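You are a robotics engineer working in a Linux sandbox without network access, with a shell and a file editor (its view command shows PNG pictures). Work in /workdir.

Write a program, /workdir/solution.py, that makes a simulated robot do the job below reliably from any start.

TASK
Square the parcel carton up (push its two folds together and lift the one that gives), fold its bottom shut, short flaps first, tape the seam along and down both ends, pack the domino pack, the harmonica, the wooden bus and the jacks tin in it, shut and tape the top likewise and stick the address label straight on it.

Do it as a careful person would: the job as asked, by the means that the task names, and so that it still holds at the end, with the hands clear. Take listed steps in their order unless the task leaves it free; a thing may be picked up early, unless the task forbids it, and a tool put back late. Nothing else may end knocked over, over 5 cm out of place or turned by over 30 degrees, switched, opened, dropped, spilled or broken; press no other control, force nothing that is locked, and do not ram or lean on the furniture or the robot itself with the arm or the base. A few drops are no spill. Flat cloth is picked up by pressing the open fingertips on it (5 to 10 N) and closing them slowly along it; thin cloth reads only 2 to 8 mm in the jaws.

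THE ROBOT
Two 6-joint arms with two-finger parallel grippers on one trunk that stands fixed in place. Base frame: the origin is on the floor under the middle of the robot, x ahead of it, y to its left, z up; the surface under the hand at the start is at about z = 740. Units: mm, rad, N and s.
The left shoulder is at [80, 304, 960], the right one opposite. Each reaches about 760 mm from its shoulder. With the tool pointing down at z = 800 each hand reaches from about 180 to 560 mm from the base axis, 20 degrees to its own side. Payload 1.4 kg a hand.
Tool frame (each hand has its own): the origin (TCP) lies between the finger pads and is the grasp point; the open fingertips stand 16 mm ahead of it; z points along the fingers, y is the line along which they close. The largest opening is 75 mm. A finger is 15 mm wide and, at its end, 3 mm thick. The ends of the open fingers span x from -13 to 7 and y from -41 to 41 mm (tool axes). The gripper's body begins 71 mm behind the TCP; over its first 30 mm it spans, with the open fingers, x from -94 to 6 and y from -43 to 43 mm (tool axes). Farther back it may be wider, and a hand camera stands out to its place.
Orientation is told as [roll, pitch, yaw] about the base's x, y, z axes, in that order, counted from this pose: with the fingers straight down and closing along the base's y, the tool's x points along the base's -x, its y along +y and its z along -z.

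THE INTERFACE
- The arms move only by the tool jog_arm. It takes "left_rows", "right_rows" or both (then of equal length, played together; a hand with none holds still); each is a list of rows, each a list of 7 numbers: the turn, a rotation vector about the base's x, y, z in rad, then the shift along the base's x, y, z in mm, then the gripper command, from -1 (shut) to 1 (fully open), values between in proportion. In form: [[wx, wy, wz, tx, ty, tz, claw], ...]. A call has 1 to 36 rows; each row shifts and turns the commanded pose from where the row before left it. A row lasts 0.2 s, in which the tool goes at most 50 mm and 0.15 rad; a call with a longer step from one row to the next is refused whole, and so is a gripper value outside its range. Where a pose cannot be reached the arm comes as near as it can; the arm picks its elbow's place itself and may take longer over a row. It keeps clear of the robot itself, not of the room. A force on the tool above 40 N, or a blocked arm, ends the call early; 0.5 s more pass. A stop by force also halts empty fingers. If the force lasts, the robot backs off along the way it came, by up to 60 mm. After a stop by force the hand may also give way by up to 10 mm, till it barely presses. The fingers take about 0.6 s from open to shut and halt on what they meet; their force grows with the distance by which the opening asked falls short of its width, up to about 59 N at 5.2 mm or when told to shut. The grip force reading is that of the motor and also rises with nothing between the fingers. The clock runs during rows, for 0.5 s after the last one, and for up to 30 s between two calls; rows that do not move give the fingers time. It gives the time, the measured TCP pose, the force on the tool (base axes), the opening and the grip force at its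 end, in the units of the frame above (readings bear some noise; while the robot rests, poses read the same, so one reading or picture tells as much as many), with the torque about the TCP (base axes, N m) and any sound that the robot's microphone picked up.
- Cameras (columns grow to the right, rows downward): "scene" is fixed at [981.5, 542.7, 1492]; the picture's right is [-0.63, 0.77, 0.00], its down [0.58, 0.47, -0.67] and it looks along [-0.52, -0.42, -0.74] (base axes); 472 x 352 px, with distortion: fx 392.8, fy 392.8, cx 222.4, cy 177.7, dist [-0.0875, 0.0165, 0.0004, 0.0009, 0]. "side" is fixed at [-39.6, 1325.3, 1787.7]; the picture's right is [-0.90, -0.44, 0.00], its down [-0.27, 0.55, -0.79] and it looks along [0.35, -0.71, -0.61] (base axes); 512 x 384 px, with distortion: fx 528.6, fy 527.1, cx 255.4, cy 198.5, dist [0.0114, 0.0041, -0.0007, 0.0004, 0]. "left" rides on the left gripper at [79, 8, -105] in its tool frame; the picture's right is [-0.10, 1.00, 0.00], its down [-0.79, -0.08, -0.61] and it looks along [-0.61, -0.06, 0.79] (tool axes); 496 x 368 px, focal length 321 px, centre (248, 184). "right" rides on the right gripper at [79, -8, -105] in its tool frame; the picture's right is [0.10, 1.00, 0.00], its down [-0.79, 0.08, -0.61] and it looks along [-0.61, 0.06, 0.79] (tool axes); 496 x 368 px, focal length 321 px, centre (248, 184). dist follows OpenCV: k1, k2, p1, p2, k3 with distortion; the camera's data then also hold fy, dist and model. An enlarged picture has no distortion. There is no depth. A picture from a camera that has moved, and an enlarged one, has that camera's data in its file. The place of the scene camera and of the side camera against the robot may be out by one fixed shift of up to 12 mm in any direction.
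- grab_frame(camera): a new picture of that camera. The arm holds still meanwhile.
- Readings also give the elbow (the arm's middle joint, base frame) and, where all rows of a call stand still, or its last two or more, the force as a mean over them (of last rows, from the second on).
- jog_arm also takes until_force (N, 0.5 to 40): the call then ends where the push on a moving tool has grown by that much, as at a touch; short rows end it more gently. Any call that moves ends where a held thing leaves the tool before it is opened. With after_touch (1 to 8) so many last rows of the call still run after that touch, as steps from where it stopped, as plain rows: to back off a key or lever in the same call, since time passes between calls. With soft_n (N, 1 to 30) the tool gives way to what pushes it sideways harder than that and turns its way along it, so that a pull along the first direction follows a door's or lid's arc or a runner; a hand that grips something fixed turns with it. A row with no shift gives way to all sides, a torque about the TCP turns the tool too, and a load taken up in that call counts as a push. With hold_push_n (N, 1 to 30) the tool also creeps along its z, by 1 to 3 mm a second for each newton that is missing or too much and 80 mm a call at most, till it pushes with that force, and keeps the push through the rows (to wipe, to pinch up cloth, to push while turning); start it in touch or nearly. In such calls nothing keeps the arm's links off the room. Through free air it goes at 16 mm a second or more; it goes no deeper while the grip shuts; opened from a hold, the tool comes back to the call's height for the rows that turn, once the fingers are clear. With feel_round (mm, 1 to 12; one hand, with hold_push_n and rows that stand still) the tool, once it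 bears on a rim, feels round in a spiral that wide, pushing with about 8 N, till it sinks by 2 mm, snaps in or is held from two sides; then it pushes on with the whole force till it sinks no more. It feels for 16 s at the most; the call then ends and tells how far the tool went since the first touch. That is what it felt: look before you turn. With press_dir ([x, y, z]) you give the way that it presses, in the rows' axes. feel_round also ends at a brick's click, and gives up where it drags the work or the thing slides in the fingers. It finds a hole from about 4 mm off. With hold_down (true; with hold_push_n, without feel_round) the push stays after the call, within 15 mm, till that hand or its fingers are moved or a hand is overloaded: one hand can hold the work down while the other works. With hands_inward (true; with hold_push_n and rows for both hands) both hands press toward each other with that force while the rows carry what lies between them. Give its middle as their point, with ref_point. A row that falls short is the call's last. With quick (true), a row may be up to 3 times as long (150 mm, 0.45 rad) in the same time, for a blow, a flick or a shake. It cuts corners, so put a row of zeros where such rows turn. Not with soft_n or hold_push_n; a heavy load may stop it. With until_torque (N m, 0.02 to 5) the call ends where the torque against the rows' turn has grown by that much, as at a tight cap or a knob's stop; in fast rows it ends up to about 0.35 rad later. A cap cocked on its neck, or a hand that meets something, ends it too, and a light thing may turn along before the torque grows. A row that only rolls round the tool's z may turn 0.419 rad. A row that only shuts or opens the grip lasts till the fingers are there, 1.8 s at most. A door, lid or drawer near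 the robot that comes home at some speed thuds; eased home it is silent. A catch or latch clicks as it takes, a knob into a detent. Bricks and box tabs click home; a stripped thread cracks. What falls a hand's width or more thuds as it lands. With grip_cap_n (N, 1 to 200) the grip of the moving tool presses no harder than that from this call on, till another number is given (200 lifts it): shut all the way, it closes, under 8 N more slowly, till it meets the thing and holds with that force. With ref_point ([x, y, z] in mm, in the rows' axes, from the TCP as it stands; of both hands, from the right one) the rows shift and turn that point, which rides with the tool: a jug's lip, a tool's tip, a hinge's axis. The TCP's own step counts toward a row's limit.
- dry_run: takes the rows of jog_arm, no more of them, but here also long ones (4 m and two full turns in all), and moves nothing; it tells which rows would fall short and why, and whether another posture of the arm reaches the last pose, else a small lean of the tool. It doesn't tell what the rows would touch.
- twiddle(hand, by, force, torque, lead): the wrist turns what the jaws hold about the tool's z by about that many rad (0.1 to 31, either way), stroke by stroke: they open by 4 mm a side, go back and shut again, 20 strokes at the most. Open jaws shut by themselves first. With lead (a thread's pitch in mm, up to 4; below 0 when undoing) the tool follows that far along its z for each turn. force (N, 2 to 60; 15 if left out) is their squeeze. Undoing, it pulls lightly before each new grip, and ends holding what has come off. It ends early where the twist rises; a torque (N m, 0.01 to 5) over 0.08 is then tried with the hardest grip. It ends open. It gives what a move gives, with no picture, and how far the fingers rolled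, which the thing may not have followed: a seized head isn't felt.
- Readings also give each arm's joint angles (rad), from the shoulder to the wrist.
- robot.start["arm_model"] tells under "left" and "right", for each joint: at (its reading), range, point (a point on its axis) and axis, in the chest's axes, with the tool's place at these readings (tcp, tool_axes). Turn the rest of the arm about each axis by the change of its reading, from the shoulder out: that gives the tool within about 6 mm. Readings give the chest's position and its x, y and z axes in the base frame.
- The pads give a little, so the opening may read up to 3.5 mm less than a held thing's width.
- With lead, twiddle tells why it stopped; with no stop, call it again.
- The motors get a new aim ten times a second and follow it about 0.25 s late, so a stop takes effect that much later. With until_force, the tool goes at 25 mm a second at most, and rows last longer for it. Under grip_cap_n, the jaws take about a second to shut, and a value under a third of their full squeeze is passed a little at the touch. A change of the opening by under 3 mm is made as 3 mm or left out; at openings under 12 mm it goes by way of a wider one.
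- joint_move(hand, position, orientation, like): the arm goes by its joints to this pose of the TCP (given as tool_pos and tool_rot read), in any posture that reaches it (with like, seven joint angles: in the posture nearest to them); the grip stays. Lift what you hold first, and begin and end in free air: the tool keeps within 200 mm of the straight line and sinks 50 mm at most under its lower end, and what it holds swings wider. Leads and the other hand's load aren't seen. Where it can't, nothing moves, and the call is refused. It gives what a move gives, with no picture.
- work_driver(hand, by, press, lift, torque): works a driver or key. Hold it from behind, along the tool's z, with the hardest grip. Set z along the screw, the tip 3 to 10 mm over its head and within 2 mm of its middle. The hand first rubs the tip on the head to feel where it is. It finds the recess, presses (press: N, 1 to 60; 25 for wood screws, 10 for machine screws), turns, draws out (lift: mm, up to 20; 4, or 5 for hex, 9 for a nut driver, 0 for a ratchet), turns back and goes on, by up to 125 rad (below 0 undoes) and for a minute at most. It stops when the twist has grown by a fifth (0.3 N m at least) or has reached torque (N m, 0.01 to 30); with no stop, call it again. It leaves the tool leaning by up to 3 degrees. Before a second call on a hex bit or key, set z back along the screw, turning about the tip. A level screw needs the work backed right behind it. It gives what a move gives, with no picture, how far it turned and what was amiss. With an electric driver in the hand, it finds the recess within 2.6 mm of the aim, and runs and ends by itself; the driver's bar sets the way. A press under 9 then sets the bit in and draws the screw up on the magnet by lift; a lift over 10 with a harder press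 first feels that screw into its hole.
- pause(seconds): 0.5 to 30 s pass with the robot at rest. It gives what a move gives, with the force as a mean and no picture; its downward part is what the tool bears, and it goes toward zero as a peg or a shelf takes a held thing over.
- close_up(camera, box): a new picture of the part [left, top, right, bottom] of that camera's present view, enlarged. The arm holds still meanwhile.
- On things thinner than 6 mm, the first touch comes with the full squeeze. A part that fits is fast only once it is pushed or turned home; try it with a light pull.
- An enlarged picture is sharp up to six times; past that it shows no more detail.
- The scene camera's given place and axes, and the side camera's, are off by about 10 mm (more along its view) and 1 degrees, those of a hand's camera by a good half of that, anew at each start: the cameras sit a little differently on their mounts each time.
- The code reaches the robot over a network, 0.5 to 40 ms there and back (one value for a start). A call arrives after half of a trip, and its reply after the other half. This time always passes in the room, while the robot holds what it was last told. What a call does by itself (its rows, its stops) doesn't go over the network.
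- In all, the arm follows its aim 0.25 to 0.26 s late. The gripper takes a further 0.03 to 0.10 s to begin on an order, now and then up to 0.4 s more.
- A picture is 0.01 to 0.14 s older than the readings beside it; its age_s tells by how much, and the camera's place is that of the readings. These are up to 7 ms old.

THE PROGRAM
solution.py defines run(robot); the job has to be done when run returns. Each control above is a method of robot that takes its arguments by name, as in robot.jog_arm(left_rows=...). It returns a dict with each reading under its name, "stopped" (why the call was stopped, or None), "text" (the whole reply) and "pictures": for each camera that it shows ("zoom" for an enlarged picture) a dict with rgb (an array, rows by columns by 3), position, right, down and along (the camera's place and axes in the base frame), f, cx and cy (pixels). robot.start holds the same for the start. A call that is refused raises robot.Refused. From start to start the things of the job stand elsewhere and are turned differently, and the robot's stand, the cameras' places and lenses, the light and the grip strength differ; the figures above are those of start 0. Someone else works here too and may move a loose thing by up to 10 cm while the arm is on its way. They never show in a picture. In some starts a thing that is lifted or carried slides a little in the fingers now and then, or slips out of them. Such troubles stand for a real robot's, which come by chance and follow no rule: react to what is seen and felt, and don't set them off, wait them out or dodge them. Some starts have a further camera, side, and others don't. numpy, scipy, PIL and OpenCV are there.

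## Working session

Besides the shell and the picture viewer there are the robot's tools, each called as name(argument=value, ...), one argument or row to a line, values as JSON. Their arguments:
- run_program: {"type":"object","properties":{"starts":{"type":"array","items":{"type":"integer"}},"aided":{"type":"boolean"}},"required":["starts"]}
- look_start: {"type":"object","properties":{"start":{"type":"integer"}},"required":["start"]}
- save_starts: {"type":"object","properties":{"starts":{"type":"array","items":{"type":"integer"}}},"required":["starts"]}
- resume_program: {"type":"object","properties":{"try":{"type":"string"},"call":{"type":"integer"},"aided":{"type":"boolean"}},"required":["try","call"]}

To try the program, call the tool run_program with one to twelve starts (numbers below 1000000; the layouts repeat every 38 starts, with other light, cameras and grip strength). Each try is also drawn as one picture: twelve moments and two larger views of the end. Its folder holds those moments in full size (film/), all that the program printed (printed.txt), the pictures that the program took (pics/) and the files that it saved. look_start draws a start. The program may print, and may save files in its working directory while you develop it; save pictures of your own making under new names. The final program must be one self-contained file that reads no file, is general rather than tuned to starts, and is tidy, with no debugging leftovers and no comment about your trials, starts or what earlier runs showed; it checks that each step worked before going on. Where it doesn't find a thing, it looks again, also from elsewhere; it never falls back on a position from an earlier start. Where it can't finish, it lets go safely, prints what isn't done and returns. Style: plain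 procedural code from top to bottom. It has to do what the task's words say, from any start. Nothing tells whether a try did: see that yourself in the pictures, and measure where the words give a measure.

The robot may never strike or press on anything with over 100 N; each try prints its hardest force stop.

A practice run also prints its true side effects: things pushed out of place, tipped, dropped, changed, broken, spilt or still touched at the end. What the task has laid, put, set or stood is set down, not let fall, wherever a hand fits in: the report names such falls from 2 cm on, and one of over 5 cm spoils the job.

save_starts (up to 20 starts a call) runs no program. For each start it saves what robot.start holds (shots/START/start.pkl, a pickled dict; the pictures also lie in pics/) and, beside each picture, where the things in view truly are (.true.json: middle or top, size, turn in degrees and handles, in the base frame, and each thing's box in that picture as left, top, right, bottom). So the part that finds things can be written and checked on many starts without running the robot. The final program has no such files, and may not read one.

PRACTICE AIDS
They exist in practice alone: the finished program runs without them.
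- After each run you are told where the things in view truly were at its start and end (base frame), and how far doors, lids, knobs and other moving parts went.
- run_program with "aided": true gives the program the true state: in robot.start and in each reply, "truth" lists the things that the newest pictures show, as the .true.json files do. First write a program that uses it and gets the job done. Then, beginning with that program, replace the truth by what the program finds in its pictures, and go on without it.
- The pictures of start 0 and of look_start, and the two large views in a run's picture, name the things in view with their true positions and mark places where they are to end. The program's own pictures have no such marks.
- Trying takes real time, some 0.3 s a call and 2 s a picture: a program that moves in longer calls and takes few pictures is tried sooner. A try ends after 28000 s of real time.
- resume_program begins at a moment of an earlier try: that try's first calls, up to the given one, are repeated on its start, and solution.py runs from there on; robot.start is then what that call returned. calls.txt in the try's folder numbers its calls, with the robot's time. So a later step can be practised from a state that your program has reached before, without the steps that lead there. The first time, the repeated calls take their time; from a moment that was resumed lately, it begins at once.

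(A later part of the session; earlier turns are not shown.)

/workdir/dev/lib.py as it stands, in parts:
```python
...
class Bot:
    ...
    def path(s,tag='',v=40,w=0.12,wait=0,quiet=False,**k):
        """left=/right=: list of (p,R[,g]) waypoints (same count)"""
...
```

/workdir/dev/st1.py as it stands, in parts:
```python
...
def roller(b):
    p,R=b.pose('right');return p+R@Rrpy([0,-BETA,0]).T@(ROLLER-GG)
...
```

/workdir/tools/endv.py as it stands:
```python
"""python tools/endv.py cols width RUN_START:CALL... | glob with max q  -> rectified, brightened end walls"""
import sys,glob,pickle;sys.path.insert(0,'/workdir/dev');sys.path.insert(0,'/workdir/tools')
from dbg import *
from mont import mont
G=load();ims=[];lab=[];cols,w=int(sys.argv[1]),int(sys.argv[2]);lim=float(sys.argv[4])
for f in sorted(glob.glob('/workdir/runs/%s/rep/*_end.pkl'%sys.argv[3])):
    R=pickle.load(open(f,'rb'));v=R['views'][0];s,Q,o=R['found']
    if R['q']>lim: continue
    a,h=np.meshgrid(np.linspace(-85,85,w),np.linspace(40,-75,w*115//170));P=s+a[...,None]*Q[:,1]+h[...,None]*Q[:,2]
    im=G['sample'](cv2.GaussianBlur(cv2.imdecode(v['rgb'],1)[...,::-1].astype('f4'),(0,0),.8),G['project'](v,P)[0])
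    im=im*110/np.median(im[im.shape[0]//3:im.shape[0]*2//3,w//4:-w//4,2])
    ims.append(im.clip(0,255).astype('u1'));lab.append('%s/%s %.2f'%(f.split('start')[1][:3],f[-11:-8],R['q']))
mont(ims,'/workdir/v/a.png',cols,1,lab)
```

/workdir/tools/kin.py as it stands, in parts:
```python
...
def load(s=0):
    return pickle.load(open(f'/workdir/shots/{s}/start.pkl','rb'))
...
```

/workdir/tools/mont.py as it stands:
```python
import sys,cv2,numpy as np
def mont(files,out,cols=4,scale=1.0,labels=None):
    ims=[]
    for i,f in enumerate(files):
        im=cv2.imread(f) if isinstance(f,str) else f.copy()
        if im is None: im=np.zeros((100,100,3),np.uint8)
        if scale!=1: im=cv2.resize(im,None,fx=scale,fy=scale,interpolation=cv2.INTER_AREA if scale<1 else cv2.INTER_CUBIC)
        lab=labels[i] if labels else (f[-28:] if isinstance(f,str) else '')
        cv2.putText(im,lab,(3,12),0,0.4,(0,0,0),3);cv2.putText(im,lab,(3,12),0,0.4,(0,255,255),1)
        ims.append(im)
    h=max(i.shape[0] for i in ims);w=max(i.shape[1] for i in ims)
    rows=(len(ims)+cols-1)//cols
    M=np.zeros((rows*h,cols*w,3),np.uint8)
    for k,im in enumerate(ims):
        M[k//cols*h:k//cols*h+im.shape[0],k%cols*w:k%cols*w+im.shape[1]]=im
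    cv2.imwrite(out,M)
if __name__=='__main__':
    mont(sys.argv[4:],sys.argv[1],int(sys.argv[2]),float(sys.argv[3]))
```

```bash
cd /workdir; for d in runs/104_* runs/105_*; do echo $d; grep -B6 -A30 -m1 TRY $d/log.txt | grep -v "^ *File\|^    " | head -25 | cut -c1-100; done; python3 - <<'E'
import sys,glob;sys.path.insert(0,'/workdir/tools');from mont import mont;import cv2
mont([cv2.resize(cv2.imread(f),(330,248)) for f in sorted(glob.glob('/workdir/runs/10[45]_*/z_*.png'))],'/workdir/v/a.png',3)
E
```

```text
runs/104_start126
  [164] r r [ 169. -129. 1043.] F[-0. -0. -3.] w21.8 
[164] roller q0.00 along 137.4 side -0.4 up -21.8 psi 0.82 roll -0.02 yaw -0.00
  [165] r r [ 174. -129. 1031.] F[-3. -2. -3.] w21.8 
[165] roller q0.00 along 127.0 side 3.2 up -28.6 psi 0.86 roll 0.00 yaw -0.01
  [166] r r [ 174. -128. 1015.] F[-3. -3. -3.] w21.8 
[166] roller q0.00 along 126.1 side 3.0 up -44.6 psi 0.86 roll 0.00 yaw -0.01
TRY 0.06 4
  [167] r r [ 176. -137. 1012.] F[-4. -0. -6.] w21.8 
[167] roller q0.00 along 126.8 side 6.6 up -46.5 psi 0.86 roll 0.02 yaw -0.07
TRY 0.12 4
  [168] r r [ 176. -146. 1013.] F[-2.  0. -3.] w21.8 
[168] roller q0.00 along 127.9 side 8.0 up -45.0 psi 0.87 roll 0.04 yaw -0.15
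TRY 0.18 4
  [169] r r [ 177. -152. 1012.] F[-4.  1. -5.] w21.8 
[169] roller q0.00 along 128.7 side 5.2 up -45.4 psi 0.87 roll 0.05 yaw -0.23
TRY 0 4
  [170] r r [ 176. -129. 1015.] F[-3. -0. -7.] w21.8 
[170] roller q0.00 along 125.3 side 4.9 up -44.6 psi 0.86 roll 0.01 yaw -0.01
TRY 0 6
  [171] r r [ 176. -129. 1015.] F[-5. -1. -6.] w21.8 
[171] roller q0.00 along 124.1 side 5.1 up -43.9 psi 0.86 roll 0.01 yaw -0.01
TRY 0 8
  [172] r r [ 178. -129. 1016.] F[-5. -2. -5.] w21.8 
[172] roller q0.00 along 121.6 side 6.4 up -42.1 psi 0.87 roll 0.01 yaw -0.01
ine 216, in succeeds
runs/105_start132
  [160] r r [ 175. -145. 1046.] F[ 1. -1. -3.] w21.9 
[160] roller q0.00 along 134.8 side -0.2 up -18.6 psi 0.83 roll 0.02 yaw -0.01
  [161] r r [ 179. -144. 1032.] F[-3. -2. -3.] w21.9 
[161] roller q0.00 along 125.0 side 2.6 up -28.0 psi 0.87 roll 0.04 yaw -0.02
  [162] r r [ 180. -145. 1018.] F[-3. -2. -3.] w21.9 
[162] roller q0.00 along 124.3 side 3.2 up -42.2 psi 0.87 roll 0.04 yaw -0.02
TRY 0 6
  [163] r r [ 181. -145. 1017.] F[-5. -2. -3.] w21.9  heard: rip
[163] roller q0.00 along 122.4 side 4.0 up -42.0 psi 0.88 roll 0.04 yaw -0.02
TRY 0 8
  [164] r r [ 183. -146. 1018.] F[-7.  0. -6.] w21.9 
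[164] roller q0.00 along 120.4 side 4.9 up -41.2 psi 0.88 roll 0.04 yaw -0.02
TRY 0 10
  [165] r r [ 190. -148. 1018.] F[-5. -2. -4.] w21.9  heard: rip
[165] roller q0.00 along 105.1 side 13.0 up -31.4 psi 0.95 roll 0.08 yaw -0.02
TRY 0 4
  [166] r r [ 188. -148. 1015.] F[-1.  0. -4.] w21.9 
[166] roller q0.00 along 107.2 side 12.0 up -35.1 psi 0.95 roll 0.08 yaw -0.03
TRY 0.06 4
  [167] r r [ 189. -155. 1015.] F[-2.  1. -5.] w21.9 
[167] roller q0.00 along 106.6 side 11.0 up -34.5 psi 0.95 roll 0.08 yaw -0.10
TRY 0.12 4
  [168] r r [ 187. -161. 1015.] F[-1.  1. -5.] w21.9 
[168] roller q0.00 along 108.1 side 7.6 up -33.6 psi 0.96 roll 0.08 yaw -0.16
ine 216, in succeeds
```

View /workdir/v/a.png

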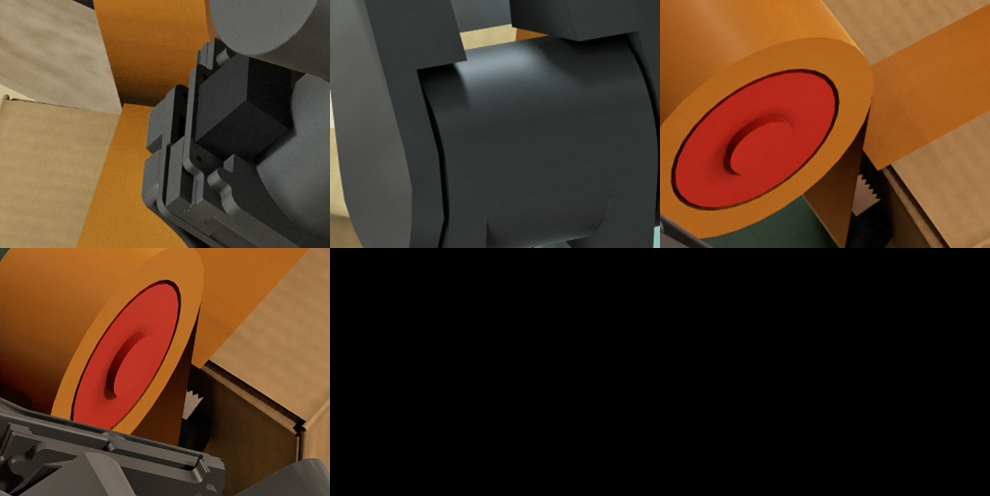

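```bash
cd /workdir; sed -n '/if tag==.held gun.:/,$p' dev/dbg.py | cut -c1-330; python3 - <<'E'
import pickle,glob
R=pickle.load(open(sorted(glob.glob('/workdir/runs/104_start126/rep/*roller.pkl'))[-1],'rb'));print(R['all']['red tape gun'])
E
grep "held gun" runs/10[45]_*/log.txt | cut -c1-200
```

```text
    if tag=='held gun':
        t=T['red tape gun'];p,R=G['tool_pose']('right');m,Q=S['in hand'];c=P(t['centre']);h=P(t['handles'][0])
        return '%s err centre %s handle %s tilt %.1f'%(found[:3],p+R@m-c,p+R@(m+Q@lib.A(-93.5,-17.3,0))-h,deg(np.arccos((R@Q)[2,2]))-t['tilt'])
    if tag.startswith('held '):
        t=T[tag[5:]];m,Q,_=found[0];return 'err %s tilt %.0f/%d'%(m-P(t['centre']),deg(np.arccos(min(1,Q[2,2]))),t['tilt'])
    if tag=='roller':
        top,near=found;p,R=G['tool_pose']('right');m,Q=S['in hand'];d=p+R@(m+Q@G['ROLLER'])-top;Rg=R@Q
        return 'along %.1f side %.1f up %.1f psi %.2f roll %.2f yaw %.2f'%(d@near,d@np.cross(G['Z'],near),d[2],np.arctan2(-Rg[:,0]@near,-Rg[2,0]),Rg[2,2],Rg[:,2]@near)
    return str(np.round(found,2))
{'name': 'red tape gun', 'centre': [536.0, -2.0, 1024.0], 'size': [307.0, 125.0, 58.0], 'yaw': 7.0, 'tilt': 89, 'foot_top_z': [858.0, 1190.0], 'handles': [[488.0, -9.0, 1106.0]]}
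runs/104_start126/log.txt:[151] held gun q0.93 [2.9 1.1 4.6] err centre [0.9 4.2 3.8] handle [1.8 4.2 4.2] tilt -0.3
runs/104_start126/log.txt:[153] held gun q0.92 [2.6 1.2 3.5] err centre [1.5 5.6 3.1] handle [1.8 5.4 3. ] tilt 0.8
runs/105_start132/log.txt:[147] held gun q0.96 [1.9 0.7 0.8] err centre [5.9 1.8 2.3] handle [5.5 2.9 2.7] tilt -0.8
runs/105_start132/log.txt:[149] held gun q0.93 [1.9 0.  1.9] err centre [4.9 3.6 2.1] handle [5.5 4.4 2.8] tilt -0.5
```

```bash
cd /workdir; sed -i "s/    if R\['q'\]>lim: continue/    if R['q']>lim or (len(sys.argv)>5 and sys.argv[5] not in R['state']['carton'][0]): continue/" tools/endv.py; python3 tools/endv.py 6 165 '103_*' 1 flaps
```

```text
(no output)
```

View /workdir/v/a.png

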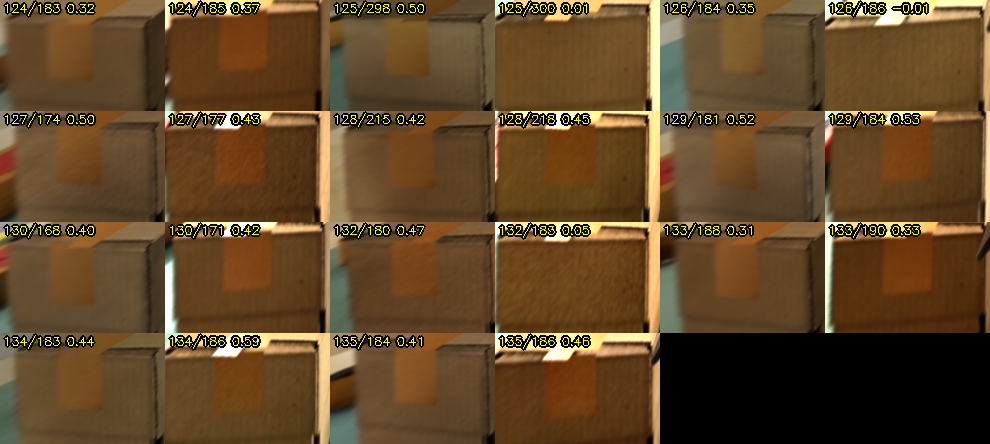

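```bash
cd /workdir; ls; wc -l src/*; cat src/p6_tape.py
```

```text
built.py
dev
old
pics
runs
shots
solution.py
src
start0
tools
v
   494 src/p1_core.py
   176 src/p2_camera.py
   114 src/p3_calib.py
   197 src/p4_things.py
   410 src/p5_carton.py
   250 src/p6_tape.py
   177 src/p7_pack.py
   145 src/p8_label.py
   247 src/p9_run.py
  2210 total


# ---------------------------------------------------------------- taping

GUN_GRASP = vec(-48, -17.5, -4)         # the tool's place in the gun's frame
GRASP_TO_BUTT, TAPE_HALF_WIDTH = 105, 24
FINGER_EDGE = vec(6, 0, 16)
ROLLER_AT_WALL = HALF_LONG + CARD / 2 + ROLLER_RADIUS
FAR_SLANT, NEAR_SLANT, TAPE_END = 0.35, 0.88, -42
FAR_TWIST, NEAR_TWIST = -0.2, 0.0       # these keep the gun's side plate off the end walls
LEAST_TILT = 0.33                       # of the fingers against the gun, for taping


def gun_grasp(gun, tilt):
    return vec(*gun[:2], BOARD_TOP + GUN_HALF_WIDTH) + rot(Z * gun[2]) @ GUN_GRASP, pointing(gun[2], tilt)


def gun_in_hand(tilt, too_high=0.0):
    """The gun's pose in the frame of the tool that took it."""
    return pointing(0, tilt).T @ -(GUN_GRASP + Z * too_high), pointing(0, tilt).T


def gun_tilt(gun):
    """How far the trunk allows the fingers to be tilted that take the lying gun by its handle."""
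    for tilt in np.arange(0.8, -0.5, -0.05):
        q = motor_joints("right", gun_grasp(gun, tilt))[0]
        if own_room("right", q, arm_balls("right", q, hand_balls("right", 55))) > 6:
            break
    return tilt


def handy_place(gun):
    """Where the gun has to lie for the tilt that taping needs: where it is, or else a little farther from the trunk."""
    if gun_tilt(gun) > LEAST_TILT:
        return gun
    return next((gun + X * ahead for ahead in range(0, 150, 3) if gun_tilt(gun + X * ahead) > LEAST_TILT + 0.1), gun)


def note_gun(figures):
    state["gun"], state["solids"]["gun"] = figures, lying_gun(*figures)


def find_gun():
    """Measure the tape gun where it lies."""
    views = []
    for toward, distance in ((0, 330), (0.8, 400), (-0.8, 400)):
        views += look({"right": vec(*state["gun"][:2], BOARD_TOP)}, distance, toward, 1.3)
        found, quality = see_gun(views)
        report("gun", views, found, quality)
        if quality > 0.6:
            note_gun(found)
            return found
    raise RuntimeError("the tape gun is not to be seen")


def gun_still_there():
    view = snapshot("right")
    found, quality = fit_shape([view], [signal(view, ["red", "orange"], ["board"])], lambda f: lying_gun(*f, nose=False),
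                               state["gun"], vec(15, 15, 0.06))
    report("gun", [view], found, quality)
    along, across = np.abs((found - state["gun"]) @ rot(Z * found[2]))[:2]
    return quality > 0.25 and along < 30 and across < 12


def take_gun(back=0):
    """Take the gun so that it can also be laid down so far back toward the trunk; returns the fingers' tilt."""
    for _ in range(4):
        gun = find_gun()
        tilt = gun_tilt(gun - X * back)
        grasp = gun_grasp(gun, tilt)
        travel({"right": raised(grasp, 65)}, opening=55)
        move({"right": [raised(grasp, 48)]}, 20)
        if gun_still_there() and not move({"right": [grasp]}, 20, until_force=16):
            grip(["right"], 0, 5, grip_cap_n=200)
            too_high = tool_pose("right")[0][2] - grasp[0][2]
            if 17 < jaw_width("right") < 27 and too_high < 10:
                pick_up("right", "gun", grasp)
                state["in hand"] = gun_in_hand(tilt, too_high)
                state.setdefault("gun home", gun)
                move({"right": [raised(grasp, 80 if tilt > LEAST_TILT else 30)]}, 20)
                return tilt
            grip(["right"], 55)
        move({"right": [raised(grasp, 80)]})
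    raise RuntimeError("the tape gun cannot be taken")


def follow_gun():
    """Note how the gun has slid or turned between the fingers; the hand's own camera shows the handle's butt."""
    view = snapshot("right")
    (p, R), (middle, turned) = view["tool"], state["in hand"]
    off, quality = fit_shape([view], [signal(view, ["red", "deep red", "orange"], ["board", "wood", "white", "card"])],
                             lambda f: gun_solid(p + R @ (middle + turned @ (f + 6 * X)), R @ turned, nose=False),
                             np.zeros(3), vec(4, 1, 6))
    report("held gun", [view], off, quality)
    require(quality > 0.35 and off[0] < 16 and -8 < off[2] < 16, "the tape gun no longer lies well in the fingers")
    turn = rot(turned @ Y * np.interp(off[2], (-8, -2, 3.5, 7, 16), (-7, 0, 0, 3.5, 13)) / GRASP_TO_BUTT)
    state["in hand"] = turn @ (middle + turned @ X * off[0] * (off[0] > 4)), turn @ turned


def put_gun_back():
    x, y, yaw = state["gun home"]
    middle, turned = state["in hand"]
    R = rot(Z * yaw) @ turned.T
    pose = vec(x, y, BOARD_TOP + GUN_HALF_WIDTH) - R @ middle, R
    if norm(tool_pose("right")[0] - pose[0]) > 90:
        travel({"right": (pose[0] + vec(15, 0, 55), R)}, speed=30)
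        move({"right": [(pose[0] + vec(5, 0, 50), R)]}, 20)
        resync("right")
    settle({"right": raised(pose, 15)}, 12)
    move({"right": [(pose[0] - vec(4, 0, 4), R)]}, 5, wait=1)
    grip(["right"], 55)
    let_go("right")
    note_gun(state.pop("gun home"))
    move({"right": [raised(pose, 75)]})


def shift_gun(ahead):
    """Lay the held gun down so much farther from the trunk than it lay."""
    state["gun home"] = state["gun home"] + X * ahead
    state["gun shift"] += ahead
    put_gun_back()


def fetch_gun():
    if take_gun() < LEAST_TILT:
        shift_gun((handy_place(state["gun home"]) - state["gun home"])[0])
        require(take_gun() > LEAST_TILT, "the tape gun lies too near the trunk")


def restore_gun():
    if state["gun shift"] > 20:
        take_gun(state["gun shift"])
        shift_gun(-state["gun shift"])


def roller_pose(top, near, in_hand, ahead, height, slant):
    """The pose that has the gun's roller so far toward the seam's near end, and the roller's place in the tool's frame."""
    twist = np.interp(height, (-25, 0), (FAR_TWIST if ahead < 0 else NEAR_TWIST, 0))
    way, spot = rot(Z * twist) @ near, top + near * (ahead + TAPE_HALF_WIDTH * twist) + Z * height
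    handle, across, at = way * np.sin(slant) + Z * np.cos(slant), cross(Z, way), in_hand[0] + in_hand[1] @ ROLLER
    return placing(spot, axes(-handle, cross(handle, across), across) @ in_hand[1].T, at), at


def room_to_tape(place, in_hand, doubt=0):
    """Above zero where the right arm gets to both ends of the seam, also if the carton is off this place by the doubt."""
    if doubt:
        return min(room_to_tape(place + s * doubt * off, in_hand) for off in np.diag((1, 1, 0.006)) for s in (1, -1))
    top, rooms = vec(*place[:2], carton_frame(*state["carton"])[0][2] + (LONG_WALL + CARD) / 2), []
    wall = ROLLER_AT_WALL
    for step in ((-wall - 12, TAPE_END, FAR_SLANT), (-wall, 6, 0.45), (wall, 8, NEAR_SLANT), (wall, TAPE_END, NEAR_SLANT)):
        q, margin = motor_joints("right", roller_pose(top, -heading(place[2]), in_hand, *step)[0])
        rooms.append(100 * margin)
    return min(*rooms, own_room("right", q, arm_balls("right", q, hand_balls("right", 22))) + 10)


def taping_place(in_hand):
    x, y, _ = state["board"]
    places = [vec(max(400, x - 120) + ahead, max(-100, y - 125) + aside, yaw)
              for ahead in range(0, 61, 10) for aside in (0, 15, 30) for yaw in np.arange(0.05, 0.37, 0.05)]
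    places.sort(key=lambda place: -room_to_tape(place, in_hand))
    return max(places[:60], key=lambda place: room_to_tape(place, in_hand, 12))


def tape_seam():
    """Hold the long flaps down, and lay one strip up the far end, along the seam and down the near end; True if it held."""
    middle, along = carton_frame(*state["carton"])[:2]
    near, top = -along * np.sign(along[0]), middle + Z * (LONG_WALL + CARD) / 2
    across, wall = cross(Z, near), ROLLER_AT_WALL

    def holding(ahead, aside, inward, height=0, force=0):
        R = pointing(azimuth(-near) - inward, 0.75)
        return pushing("left", placing(top + near * ahead + across * aside + Z * height, R, FINGER_EDGE), -force * Z, FINGER_EDGE)

    def rolling(ahead, height, slant, forward=0, down=0):
        pose, at = roller_pose(top, near, state["in hand"], ahead, height, slant)
        return pushing("right", pose, near * forward - Z * down, at)

    def roll(*steps, speed=6):
        move({"right": [rolling(*step) for step in steps]}, speed, 0.06, wait=1, slack=0.4)
        report("roller", [], (top, near), 0)
        p, R = tool_pose("right")
        return (p + R @ (state["in hand"][0] + state["in hand"][1] @ ROLLER) - top)[2]

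    park("right")
    travel({"left": holding(72, 0, 0.6, 85)}, opening=FULL_OPENING)
    move({"left": [holding(72, 0, 0.6)]}, 15)
    move({"left": [holding(72, 0, 0.6, force=16)]}, 5, wait=2)
    expect_carton(long=SQUARE)
    fetch_gun()
    travel({"right": rolling(-wall - 12, 35, 0.6)}, speed=30)
    follow_gun()
    move({"right": [rolling(-wall - 12, 0, 0.5), rolling(-wall - 12, TAPE_END, FAR_SLANT)]}, 20)
    follow_gun()
    state["heard"] = []
    for aside, slant, force in ((0, FAR_SLANT, 5), (0, FAR_SLANT - 0.05, 7), (9, FAR_SLANT, 6), (-18, FAR_SLANT, 6)):
        top = top + across * aside
        settle({"right": rolling(-wall - 9, TAPE_END, slant)})
        roll((-wall, TAPE_END, slant, force), (-wall, TAPE_END + 12, slant, force), speed=4)
        if "rip" in state["heard"]:
            break
        roll((-wall - 12, TAPE_END + 12, slant))
    require("rip" in state["heard"], "the tape has not taken hold")
    state["heard"] = []         # half way down a wall the tape also parts where it meets the other seam's strip
    roll((-wall, -20, 0.37, 4), (-wall, -8, 0.42, 2), (-wall, 6, 0.45, 1.5))
    roll((3 - wall, 17, 0.52, 0.5), (13 - wall, 19, 0.58), (22 - wall, ROLLER_RADIUS, 0.6, 0, 5), (-80, ROLLER_RADIUS, 0.65, 0, 7))
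    move({"left": [holding(72, 0, 0.6, 4), holding(78, -5, 0.6, 13), holding(86, -22, 0.65, 20)]}, 10)
    move({"left": [holding(70, -56, 0.9, 22), holding(30, -62, 1.2, 20), holding(-20, -58, 1.4, 16), holding(-20, -58, 1.4)]},
         20, opening=0)
    move({"left": [holding(-20, -58, 1.4, force=16)]}, 5, wait=1)
    height = roll((-30, ROLLER_RADIUS, 0.65, 0, 7), (50, ROLLER_RADIUS, 0.7, 0, 7), (94, ROLLER_RADIUS, NEAR_SLANT, 0, 5))
    top = top + Z * np.clip(height - 10, 0, 6)
    for beyond in (0, 7):       # the soft wrist lets the roller lag, so it is led well past the edge before it sinks
        if roll((wall - 13 + beyond, ROLLER_RADIUS + beyond, NEAR_SLANT, 1.5, 3), (wall + 2 + beyond, 7, NEAR_SLANT, 2),
                (wall + 1 + beyond, -12, NEAR_SLANT, 0.5, 1)) < 2:
            break
    roll((wall, -26, NEAR_SLANT, -3, 1))
    in_one_piece = "snap" not in state["heard"]
    in_one_piece &= roll((wall, TAPE_END, NEAR_SLANT, -4, 1)) < TAPE_END / 2
    for slant in (0.62, 0.52, 0.42):
        if state["heard"][-1:] != ["snap"]:
            roll((wall, TAPE_END, slant, -4, 1))
    roll((wall, TAPE_END, 0.7), (wall + 25, -35, 0.8), (wall + 15, 50, 0.8), speed=10)
    move({"left": [raised(tool_pose("left"), 10), raised(tool_pose("left"), 50)]}, 20)
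    doubt_carton()
    park("left")
    put_gun_back()
    return in_one_piece


def seam_taped():
    """Whether the latest views show tape, or its gleam, on every stretch of the seam."""
    top, Q = carton_frame(*state["carton"])[0] + Z * (LONG_WALL + CARD) / 2, rot(Z * carton_place()[2])
    shares = [max(likeness([view], [signal(view, ["tape", "white"], ["card"])], [(top + Q @ X * along, Q, vec(25, 10, 0.1))])
                  for view in state["views"]) for along in (-75, -25, 25, 75)]
    report("seam", [], shares, min(shares))
    return min(shares) > 0.1


def end_taped(end):
    """Whether the strip shows on the far (1) or the near (-1) end wall, by being more orange than the card beside it."""
    yaw = carton_place()[2]
    Q = rot(Z * yaw)
    spot = carton_frame(*state["carton"])[0] + Q @ vec(end * (HALF_LONG + CARD / 2), 0, LONG_WALL / 2 - 22)
    view = look({"left": spot}, 290, (2 if end > 0 else 0.4) - yaw, 0.5 if end > 0 else 0.85)[0]
    patch = spot + ground_grid((-8, 9), (-60, 61), 0, 4)[..., ::-1] @ Q.T
    red, blue, _ = np.median(sample(log_colours(view), project(view, patch)[0]), 0).T
    orange = np.convolve(red - blue, np.ones(3) / 3, "valid") / state["colour"]["left"][1][0]
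    contrast = np.sort(orange[7:-7])[-5] - max(orange[:6].min(), orange[-6:].min())
    report("end", [view], (spot, Q, orange), contrast)
    return contrast > 0.15
```

```bash
cd /workdir; cat src/p9_run.py; cat dev/dbg.py; cat dev/driver_solution.py; cat solution.py | head -60
```

```text
# ---------------------------------------------------------------- the job

def begin(robot):
    state.update(robot=robot, reading=robot.start, heard=[], aim={}, mount={}, colour={}, items={},
                 opening={hand: FULL_OPENING for hand in HANDS}, errors={hand: np.zeros(15) for hand in HANDS},
                 load={hand: np.zeros((0, 4)) for hand in HANDS}, holding=dict.fromkeys(HANDS),
                 solids={"table": [(vec(500, 0, 800), np.eye(3), vec(400, 800, 70)),
                                   (vec(700, 0, 900), np.eye(3), vec(110, 500, 200))]})
    state["gun shift"] = 0
    resync(*HANDS)


def furnish(flat, gun, label):
    """Note what stands on the table; all beyond the board's far edge and its left end is kept clear of."""
    x, y, _ = state["board"]
    state["solids"] = {"table": [(vec(x + 200, y, 640), np.eye(3), vec(410, 900, 100)), *board_solid(*state["board"])],
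                       "beyond": [(vec(x + 356, y, 857), rot(Y * 0.38), vec(60, 300, 190)),
                                  (vec(x, y + 660, 760), np.eye(3), vec(200, 140, 25))]}
    note_flat(flat)
    note_gun(gun)
    note_label(label)


def survey():
    """Calibrate on the board, and find the flat carton, the tape gun and the label."""
    views = [snapshot(hand) for hand in HANDS]
    for q in SURVEY:
        travel_joints({hand: vec(*q) for hand in HANDS})
        views += [snapshot(hand) for hand in HANDS]
    views, board, flat, misfits = calibrate(views)
    report("survey", views, (board, flat), np.median(misfits))
    require(len(misfits) > 300 and np.median(misfits) < 1.5, "the board and the flat carton cannot be made out")
    views = [dict(view, free=unhidden(view)) for view in views]
    learn_colours(views, flat_solid(*flat), board_solid(*board))
    state.update(board=board, solids={})
    furnish(flat, see_gun([view for view in views if view["hand"] == "right"])[0],
            see_label([view for view in views if view["hand"] == "left"])[0])


def clear_board():
    """Find the things that are to be packed, and move those that lie where the carton is handled."""
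    for hand in HANDS:
        find_items(hand, [name for name in PACKING if PACKING[name][0] == hand])
    for name in PACKING:
        balls = as_balls(state["solids"][name], (np.zeros(3), np.eye(3)))
        if (np.abs(balls[:, 1] - state["board"][1]) - balls[:, 3]).min() < 195:
            take_item(name)
            set_aside(name)


def place_flat():
    x, y, _ = state["board"]
    for _ in range(3):
        flat = see_flat()
        if room_to_raise(flat) > 7:
            return
        slide_flat(max((vec(max(x, 450) + ahead, y + aside, yaw) for ahead in (0, 15) for aside in (-10, 0, 10, 20)
                        for yaw in (-0.2, -0.1, 0)), key=room_to_raise))


def raise_tube():
    if state["carton"][1][3] < 0.25:
        place_flat()
    if state["carton"][1][3] < 1.05:
        lift_fold()
        require(see_carton(shear=0.15)[3] > 1.05, "the fold has not stayed up")


def stand_tube():
    if state["carton"][0] == "lying":
        stand_up()
        see_carton(shear=0.1)
    require(state["carton"][0] == "on flaps", "the carton has not stood up")


def square_tube():
    true_up(np.radians(132), np.radians(91))
    require(abs(see_carton(shear=0.08)[3] - SQUARE) < 0.11, "the carton is not square")


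def shut_short_flaps():
    if abs(wrap(state["carton"][1][2] - SQUARE, np.pi)) > 0.15 or norm(carton_place()[:2] - work_place(SQUARE)[:2]) > 35:
        turn_carton(work_place(SQUARE))
        see_carton()
        require(abs(wrap(state["carton"][1][2] - SQUARE, np.pi)) < 0.15, "the carton has not turned")
    fold_short_flaps(148)
    require(see_carton(short=0.2)[4:6].min() > 0.4, "a short flap still stands up")
    expect_carton(shear=SQUARE, short=SQUARE)
    state["seen"] = state["carton"]


def turn_for_taping():
    in_hand = gun_in_hand(gun_tilt(handy_place(state["gun"])))
    goal = aim = taping_place(in_hand)
    for _ in range(3):
        turn_carton(aim)
        see_carton()
        report("taping room", [], goal * vec(1, 1, 100), room_to_tape(carton_place(), in_hand, 6))
        if room_to_tape(carton_place(), in_hand, 6) > 0:
            return
        aim = aim + np.clip(goal - carton_place(), vec(-10, -10, -0.06), vec(10, 10, 0.06)) / 2
    require(room_to_tape(carton_place(), in_hand) > -5, "the ends of the seam are out of reach")


def shut_long_flaps():
    for hand in HANDS[::-1]:
        fold_long_flap(hand)
        require(see_carton(long=0.2)[4 + hinges("long")[hand][2]] > 0.6, "a long flap has not folded")


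def tape():
    in_hand = gun_in_hand(gun_tilt(handy_place(state["gun"])))
    require(room_to_tape(carton_place(), in_hand) > -12, "the ends of the seam are out of reach")
    in_one_piece = tape_seam()
    see_carton(long=0.15)
    require(seam_taped() and in_one_piece, "the seam is not taped from end to end")
    expect_carton(long=SQUARE)
    require(end_taped(1) and end_taped(-1), "the tape does not run down both ends")


def turn_up():
    if state["carton"][0] == "on flaps":
        turn_over()
    see_carton(long=0.1)
    if carton_gapes() != (state["carton"][0] == "on bottom"):        # both ways up it has the same outline
        stance, fold = ("on bottom", 0) if carton_gapes() else ("on flaps", SQUARE)
        expect_carton(stance, short=fold, long=fold)
        state["seen"] = state["carton"]
    require(state["carton"][0] == "on bottom", "the carton has not turned over")


def seek_lost(name):
    """Find a thing that has slipped; what fell over the carton and is not on the table lies in the carton."""
    place = state["items"][name][:2]
    if not succeeds(f"find the {name} on the table", lambda: find_items(PACKING[name][0], [name], [place])):
        require(norm(place - carton_place()[:2]) < 130, f"the {name} is lost")
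        print(f"The {name} has fallen into the carton.")
        del state["items"][name], state["solids"][name]


def pack(name):
    if state.pop("lost", None) == name:
        seek_lost(name)
    if name not in state["items"]:
        return
    if reach_to_pack(carton_place()) < 0.15:
        turn_carton(packing_place())
        see_carton()
    if take_item(name)[2]:
        set_aside(name)
        take_item(name)
    put_in(name)
    see_carton()


def label():
    if "label laid" not in state:
        take_label()
        lay_label()
    press_label(*see_laid_label())
    skew = np.degrees(see_laid_label()[1] - lid_spot()[1])
    print(f"The label lies {abs(skew):.0f} degrees off the seam's line.")


STEPS = (("look the table over", survey), ("clear the board", clear_board),
         ("raise the fold", raise_tube), ("stand the carton up", stand_tube), ("square the carton", square_tube),
         ("fold the bottom's short flaps", shut_short_flaps), ("turn the carton for taping", turn_for_taping),
         ("fold the bottom's long flaps", shut_long_flaps), ("tape the bottom", tape), ("turn the carton over", turn_up),
         *((f"pack the {name}", lambda name=name: pack(name)) for name in PACKING),
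         ("fold the top's short flaps", shut_short_flaps), ("turn the carton for taping again", turn_for_taping),
         ("fold the top's long flaps", shut_long_flaps), ("tape the top", tape), ("stick the label on", label),
         ("put the tape gun back in its place", restore_gun), ("take the hands away", lambda: park(*HANDS)))


def note_loss(hand):
    """Note about where a thing has fallen that is no longer in the fingers."""
    name, place = state["holding"][hand], tip_place(hand)[:2]
    let_go(hand)
    print(f"The {name} has slipped from the fingers.")
    state["slips"] += 1
    if name == "gun":
        note_gun(vec(*place, state["gun"][2]))
    else:
        note_item(name, vec(*place, 0))
        state["lost"] = name


def draw_back(hand):
    """Let go of the carton and take the hand out of the work."""
    pose = tool_pose(hand)
    if state["holding"][hand] not in (None, "label"):
        grip([hand], 0, 8)
        if jaw_width(hand) < 10:
            note_loss(hand)
    if not state["holding"][hand]:
        grip([hand], max(jaw_width(hand), 30))
    rise = 55 + 70 * (state["holding"][hand] == "gun" and pose[0][2] > BOARD_TOP + 150)
    first = backed_off(pose, 40) if state["carton"][0] == "lying" else raised(pose, rise)
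    move({hand: [within_reach(hand, first), within_reach(hand, raised(backed_off(pose, 40), rise + 15))]}, 20)
    resync(hand)


def put_down(hand):
    name = state["holding"][hand]
    if name in PACKING:
        set_aside(name)
    elif name:
        put_gun_back() if name == "gun" else put_label_back()
    park(hand)


def succeeds(what, action):
    try:
        action()
    except (RuntimeError, ValueError, state["robot"].Refused) as trouble:
        print(f"Could not {what}: {trouble}")
        return False
    return True


def achieved(what, step):
    """Try a step three times, slips not counted; after each mishap the hands are freed and the carton is measured anew."""
    state["slips"] = 0
    for tries in range(1, 10):
        if succeeds(what, step):
            return True
        if "carton" in state:
            doubt_carton()
        for remedy, hands in ((draw_back, HANDS[::-1]), (put_down, HANDS)):
            for hand in hands:
                succeeds(f"free the {hand} hand", lambda: remedy(hand))
        if "carton" in state and "label laid" not in state:
            succeeds("find the carton", lambda: see_carton(0.1, 0.1, 0.2))
        if tries - state["slips"] >= 3:
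            break
    return False


def run(robot):
    begin(robot)
    for number, (what, step) in enumerate(STEPS):
        if not achieved(what, step):
            print("Not done:", ", ".join(what for what, _ in STEPS[number:]))
            return
    print("The parcel is packed, taped and labelled.")
"""dev run: steps with checkpoints, reports against the truth"""
import os,sys,traceback
from drv import *
import lib
class Fake: pass
def true_carton(T):
    b=Fake();b.s={'truth':list(T.values())}
    c,R,th=lib.cfit(b,(),quiet=True);return c,R,th,b.now
def overlay(G,v,solids,col=(0,255,255)):
    im=np.ascontiguousarray(v['rgb'][...,::-1].clip(0,255).astype('u1'))
    for s in solids:
        for m,R,h in s:
            P=m+(G['CORNERS']*h)@R.T;px,d=G['project'](v,P)
            if d.min()<15: continue
            for a in range(8):
                for k in(1,2,4):
                    if not a&k: cv2.line(im,tuple((px[a]*8).astype(int)),tuple((px[a+k]*8).astype(int)),col,1,cv2.LINE_AA,3)
    return im
def slim(v): return dict({k:x for k,x in v.items() if k not in('tints','warmth','free')},rgb=cv2.imencode('.png',v['rgb'].astype('u1'))[1])
def fat(G,v):
    v=dict(v,rgb=cv2.imdecode(v['rgb'],1).astype('f4'));return dict(v,free=G['unhidden'](v))
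def main(robot,stop=None,patch=None):
    G=load();S=G['state'];D=dict(n=0,T={},all={},k=0,t=time.time(),c=time.process_time());L=open('log.txt','w');os.makedirs('ck',exist_ok=True);os.makedirs('rep',exist_ok=True)
    def log(*a): print(*a,file=L,flush=True)
    def command(name,**kw):
        r=getattr(robot,name)(**kw);D['n']+=1
        if 'left_tool_pos' in r: S['reading']=r
        if name=='jog_arm':
            D['T']={};h=[l for l in r['text'].split('\n') if 'heard' in l or 'out of reach' in l]
            log('  [%d] %s'%(D['n'],''.join(k[0] for k in kw if 'rows' in k)),*['%s %s F%s w%.1f'%(k[0],G['tip_place'](k).round(),np.round(r[k+'_force']),r[k+'_grip_width']) for k in G['HANDS'] if k+'_rows' in kw],r['stopped'] or '',*[x[:150] for x in h])
        else:
            D['T'].update({t['name']:t for t in r.get('truth') or []});D['all'].update(D['T'])
        return r
    def report(tag,views,found,q):
        D['k']+=1;T=D['T'];o=''
        if tag=='carton': D['st'],found=found
        pickle.dump(dict(tag=tag,st=D.get('st'),views=[slim(v) for v in views],found=found,q=q,T=T,all=D['all'],state={k:v for k,v in S.items() if k not in('robot','reading','views')}),open('rep/%03d_%s.pkl'%(D['n'],tag.replace(' ','_')),'wb'))
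        try: o=compare(G,tag,found,T,D['all'])
        except Exception as e: o='no truth '+repr(e)[:40] if T else str(np.round(found,2))
        log('[%d] %s q%.2f %s'%(D['n'],tag,q,o))
        if tag=='seam' and G.get('ENDS'): zoom(robot,G,G['carton_frame'](*S['carton'])[0]+G['Z']*20,D['n'],170)
        if tag=='roller' and G.get('HOOK'): h=G.pop('HOOK');h(G,sys._getframe(2).f_locals,lambda at,half=130:zoom(robot,G,found[0]+found[1]*at,D['n'],half))
        if tag=='roller' and G.get('ZOOM'): zoom(robot,G,found[0]+found[1]*G['ZOOM'],D['n'])
    def say(*a):
        t=' '.join(map(str,a));tb=sys.exc_info()[2];print('[%d]'%D['n'],t[:130])
        log('!! [%d]'%D['n'],t[:400],*(['%s:%d'%(f.name,f.lineno) for f in traceback.extract_tb(tb)[1:]] if tb else []))
    G.update(print=say,command=command,report=report,log=log,D=D);first=0
    if robot.start['time_s']>1:
        key=lambda r:np.r_[r['left_tool_pos'],r['right_tool_pos'],r['time_s']*.02,r['left_grip_width'],r['right_grip_width']]
        best=min((np.abs(pickle.load(open(f,'rb'))-key(robot.start)).sum(),-os.path.getmtime(f),f) for f in glob.glob('/workdir/runs/*/ck/*.key'))
        st,first,d=pickle.load(open(best[2][:-3]+'pkl','rb'));S.update({"gun shift":0});S.update(st,robot=robot,reading=robot.start,heard=[]);D.update(n=d['n'],all=d['all']);log('resumed',best[2],'%.1f'%best[0])
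        names=[s[0] for s in G['STEPS']];first=names.index(first)
    else: G['begin'](robot)
    if patch: patch(G)
    for name,step in G['STEPS'][first:]:
        r=S['reading'];f='ck/%03d'%D['n']
        pickle.dump(({k:v for k,v in S.items() if k not in('robot','reading','views')},name,D),open(f+'.pkl','wb'))
        pickle.dump(np.r_[r['left_tool_pos'],r['right_tool_pos'],r['time_s']*.02,r['left_grip_width'],r['right_grip_width']],open(f+'.key','wb'))
        log('=== [%d] %s  t=%.0f real=%.0f cpu=%.0f'%(D['n'],name,r['time_s'],time.time()-D['t'],time.process_time()-D['c']))
        if stop and stop in name: print('stopped before',name);break
        try:
            if not G['achieved'](name,step): print('FAILED',name);break
        except Exception as e:
            log(traceback.format_exc()[-900:]);print('CRASH',name,repr(e)[:150]);break
    else: log('=== [%d] end t=%.0f real=%.0f cpu=%.0f'%(D['n'],S['reading']['time_s'],time.time()-D['t'],time.process_time()-D['c']))
def zoom(robot,G,p,n,half=130):
    for cam in('scene','side'):
        try:
            if cam not in G.setdefault('CAMS',{}): G['CAMS'][cam]=robot.grab_frame(camera=cam)['pictures'][cam]
            c=G['CAMS'][cam];d=p-np.array(c['position']);z=d@c['along'];u=c['cx']+c['f']*(d@c['right'])/z;v=c['cy']+c['f']*(d@c['down'])/z;h=c['f']*half/z
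            r=robot.close_up(camera=cam,box=[int(u-h),int(v-h*.75),int(u+h),int(v+h*.75)]);cv2.imwrite('z_%s_%03d.png'%(cam,n),r['pictures']['zoom']['rgb'][...,::-1])
        except robot.Refused: pass
def compare(G,tag,found,T,ALL):
    S=G['state'];deg=np.degrees;wrap=G['wrap']
    if tag in('seam','hanging label'): return str(np.round(np.array(found)*(100 if tag=='seam' else [1,1,57.3,100,100])))
    if tag=='end': return ' '.join('%d'%v for v in (found[2][::2]-found[2][0])*100)
    if tag=='taping room': return str(found)
    if tag=='survey': return 'board %s flat %s'%(found[0],found[1])
    g=gauge(G,ALL,S['board']);P=lambda c:g(dict(centre=c,yaw=0))[0];dy=g(dict(centre=[0,0,0],yaw=0))[1]
    if tag=='flat':
        c,y=g(T['parcel carton']);y+=np.pi/2;c=c-G['rot'](G['Z']*y)@G['Y']*75
        return 'at %s %.1f err %s %.1f'%(found[:2],deg(found[2]),found[:2]-c[:2],deg(found[2]-y))
    if tag=='carton':
        c,R,th,now=true_carton(T);c=P(c);st=G['D']['st'];m=G['carton_frame'](st,found)[0];y=np.arctan2(R[1,0],R[0,0])+dy
        end='top' if st=='on bottom' else 'bottom'
        Qc=G['rot'](G['Z']*wrap(y,np.pi));ins=[(n[:3],((P(t['centre'])-c)@Qc).round().astype(int).tolist(),int(wrap(t['yaw']-deg(y),180)),t['tilt']) for n,t in T.items() if (n in G['ITEMS'] or n=='address label') and np.linalg.norm((P(t['centre'])-c)[:2])<120]
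        return (str(ins).replace(' ','')+' ' if ins else '')+'%s %s %.1f sh %.1f fl %s | err %s %.1f wz %.2f TRUE sh %.1f fl %s'%(st,found[:2],deg(found[2]),deg(found[3]),deg(found[4:]).round(),m-c,deg(wrap(found[2]-y,np.pi)),R[2,2],deg(th or 0),[round(now.get(n+' '+end+' flap',-99)) for n in('left','right','back','front')])
    name={'gun':'red tape gun','label':'address label'}.get(tag,tag)
    if name in T:
        c,y=g(T[name]);return 'at %s %.1f err %s %.1f tilt %d'%(found[:2],deg(found[2]),found[:2]-c[:2],deg(wrap(found[2]-y-(tag=='label')*np.pi/2,np.pi)),T[name]['tilt'])
    if tag=='held gun':
        t=T['red tape gun'];p,R=G['tool_pose']('right');m,Q=S['in hand'];c=P(t['centre']);h=P(t['handles'][0])
        return '%s err centre %s handle %s tilt %.1f'%(found[:3],p+R@m-c,p+R@(m+Q@lib.A(-93.5,-17.3,0))-h,deg(np.arccos((R@Q)[2,2]))-t['tilt'])
    if tag.startswith('held '):
        t=T[tag[5:]];m,Q,_=found[0];return 'err %s tilt %.0f/%d'%(m-P(t['centre']),deg(np.arccos(min(1,Q[2,2]))),t['tilt'])
    if tag=='roller':
        top,near=found;p,R=G['tool_pose']('right');m,Q=S['in hand'];d=p+R@(m+Q@G['ROLLER'])-top;Rg=R@Q
        return 'along %.1f side %.1f up %.1f psi %.2f roll %.2f yaw %.2f'%(d@near,d@np.cross(G['Z'],near),d[2],np.arctan2(-Rg[:,0]@near,-Rg[2,0]),Rg[2,2],Rg[:,2]@near)
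    return str(np.round(found,2))
import sys;sys.path.insert(0,'/workdir/dev'); import dbg
def run(robot): dbg.main(robot,patch=lambda G:G.update(ENDS=1))
import sys;sys.path.insert(0,'/workdir/dev')
import dbg
def hook(G,L,zoom):
    p,R=G['tool_pose']('right');S=G['state'];d=p+R@(S['in hand'][0]+S['in hand'][1]@G['ROLLER'])-L['top']
    if not(d@L['near']>110 and d[2]<-36): G['HOOK']=hook;return
    zoom(110,70)
    for tw,f in ((.06,4),(.12,4),(.18,4),(0,4),(0,6),(0,8)) if S['board'][1]>0 else ((0,6),(0,8),(0,10),(0,4),(.06,4),(.12,4)):
        G['NEAR_TWIST']=tw;G['log']('TRY',tw,f);L['roll']((L['wall'],-42,.88,-f,1))
    raise SystemError('done')
def run(robot): dbg.main(robot,patch=lambda G:G.update(HOOK=hook))
```

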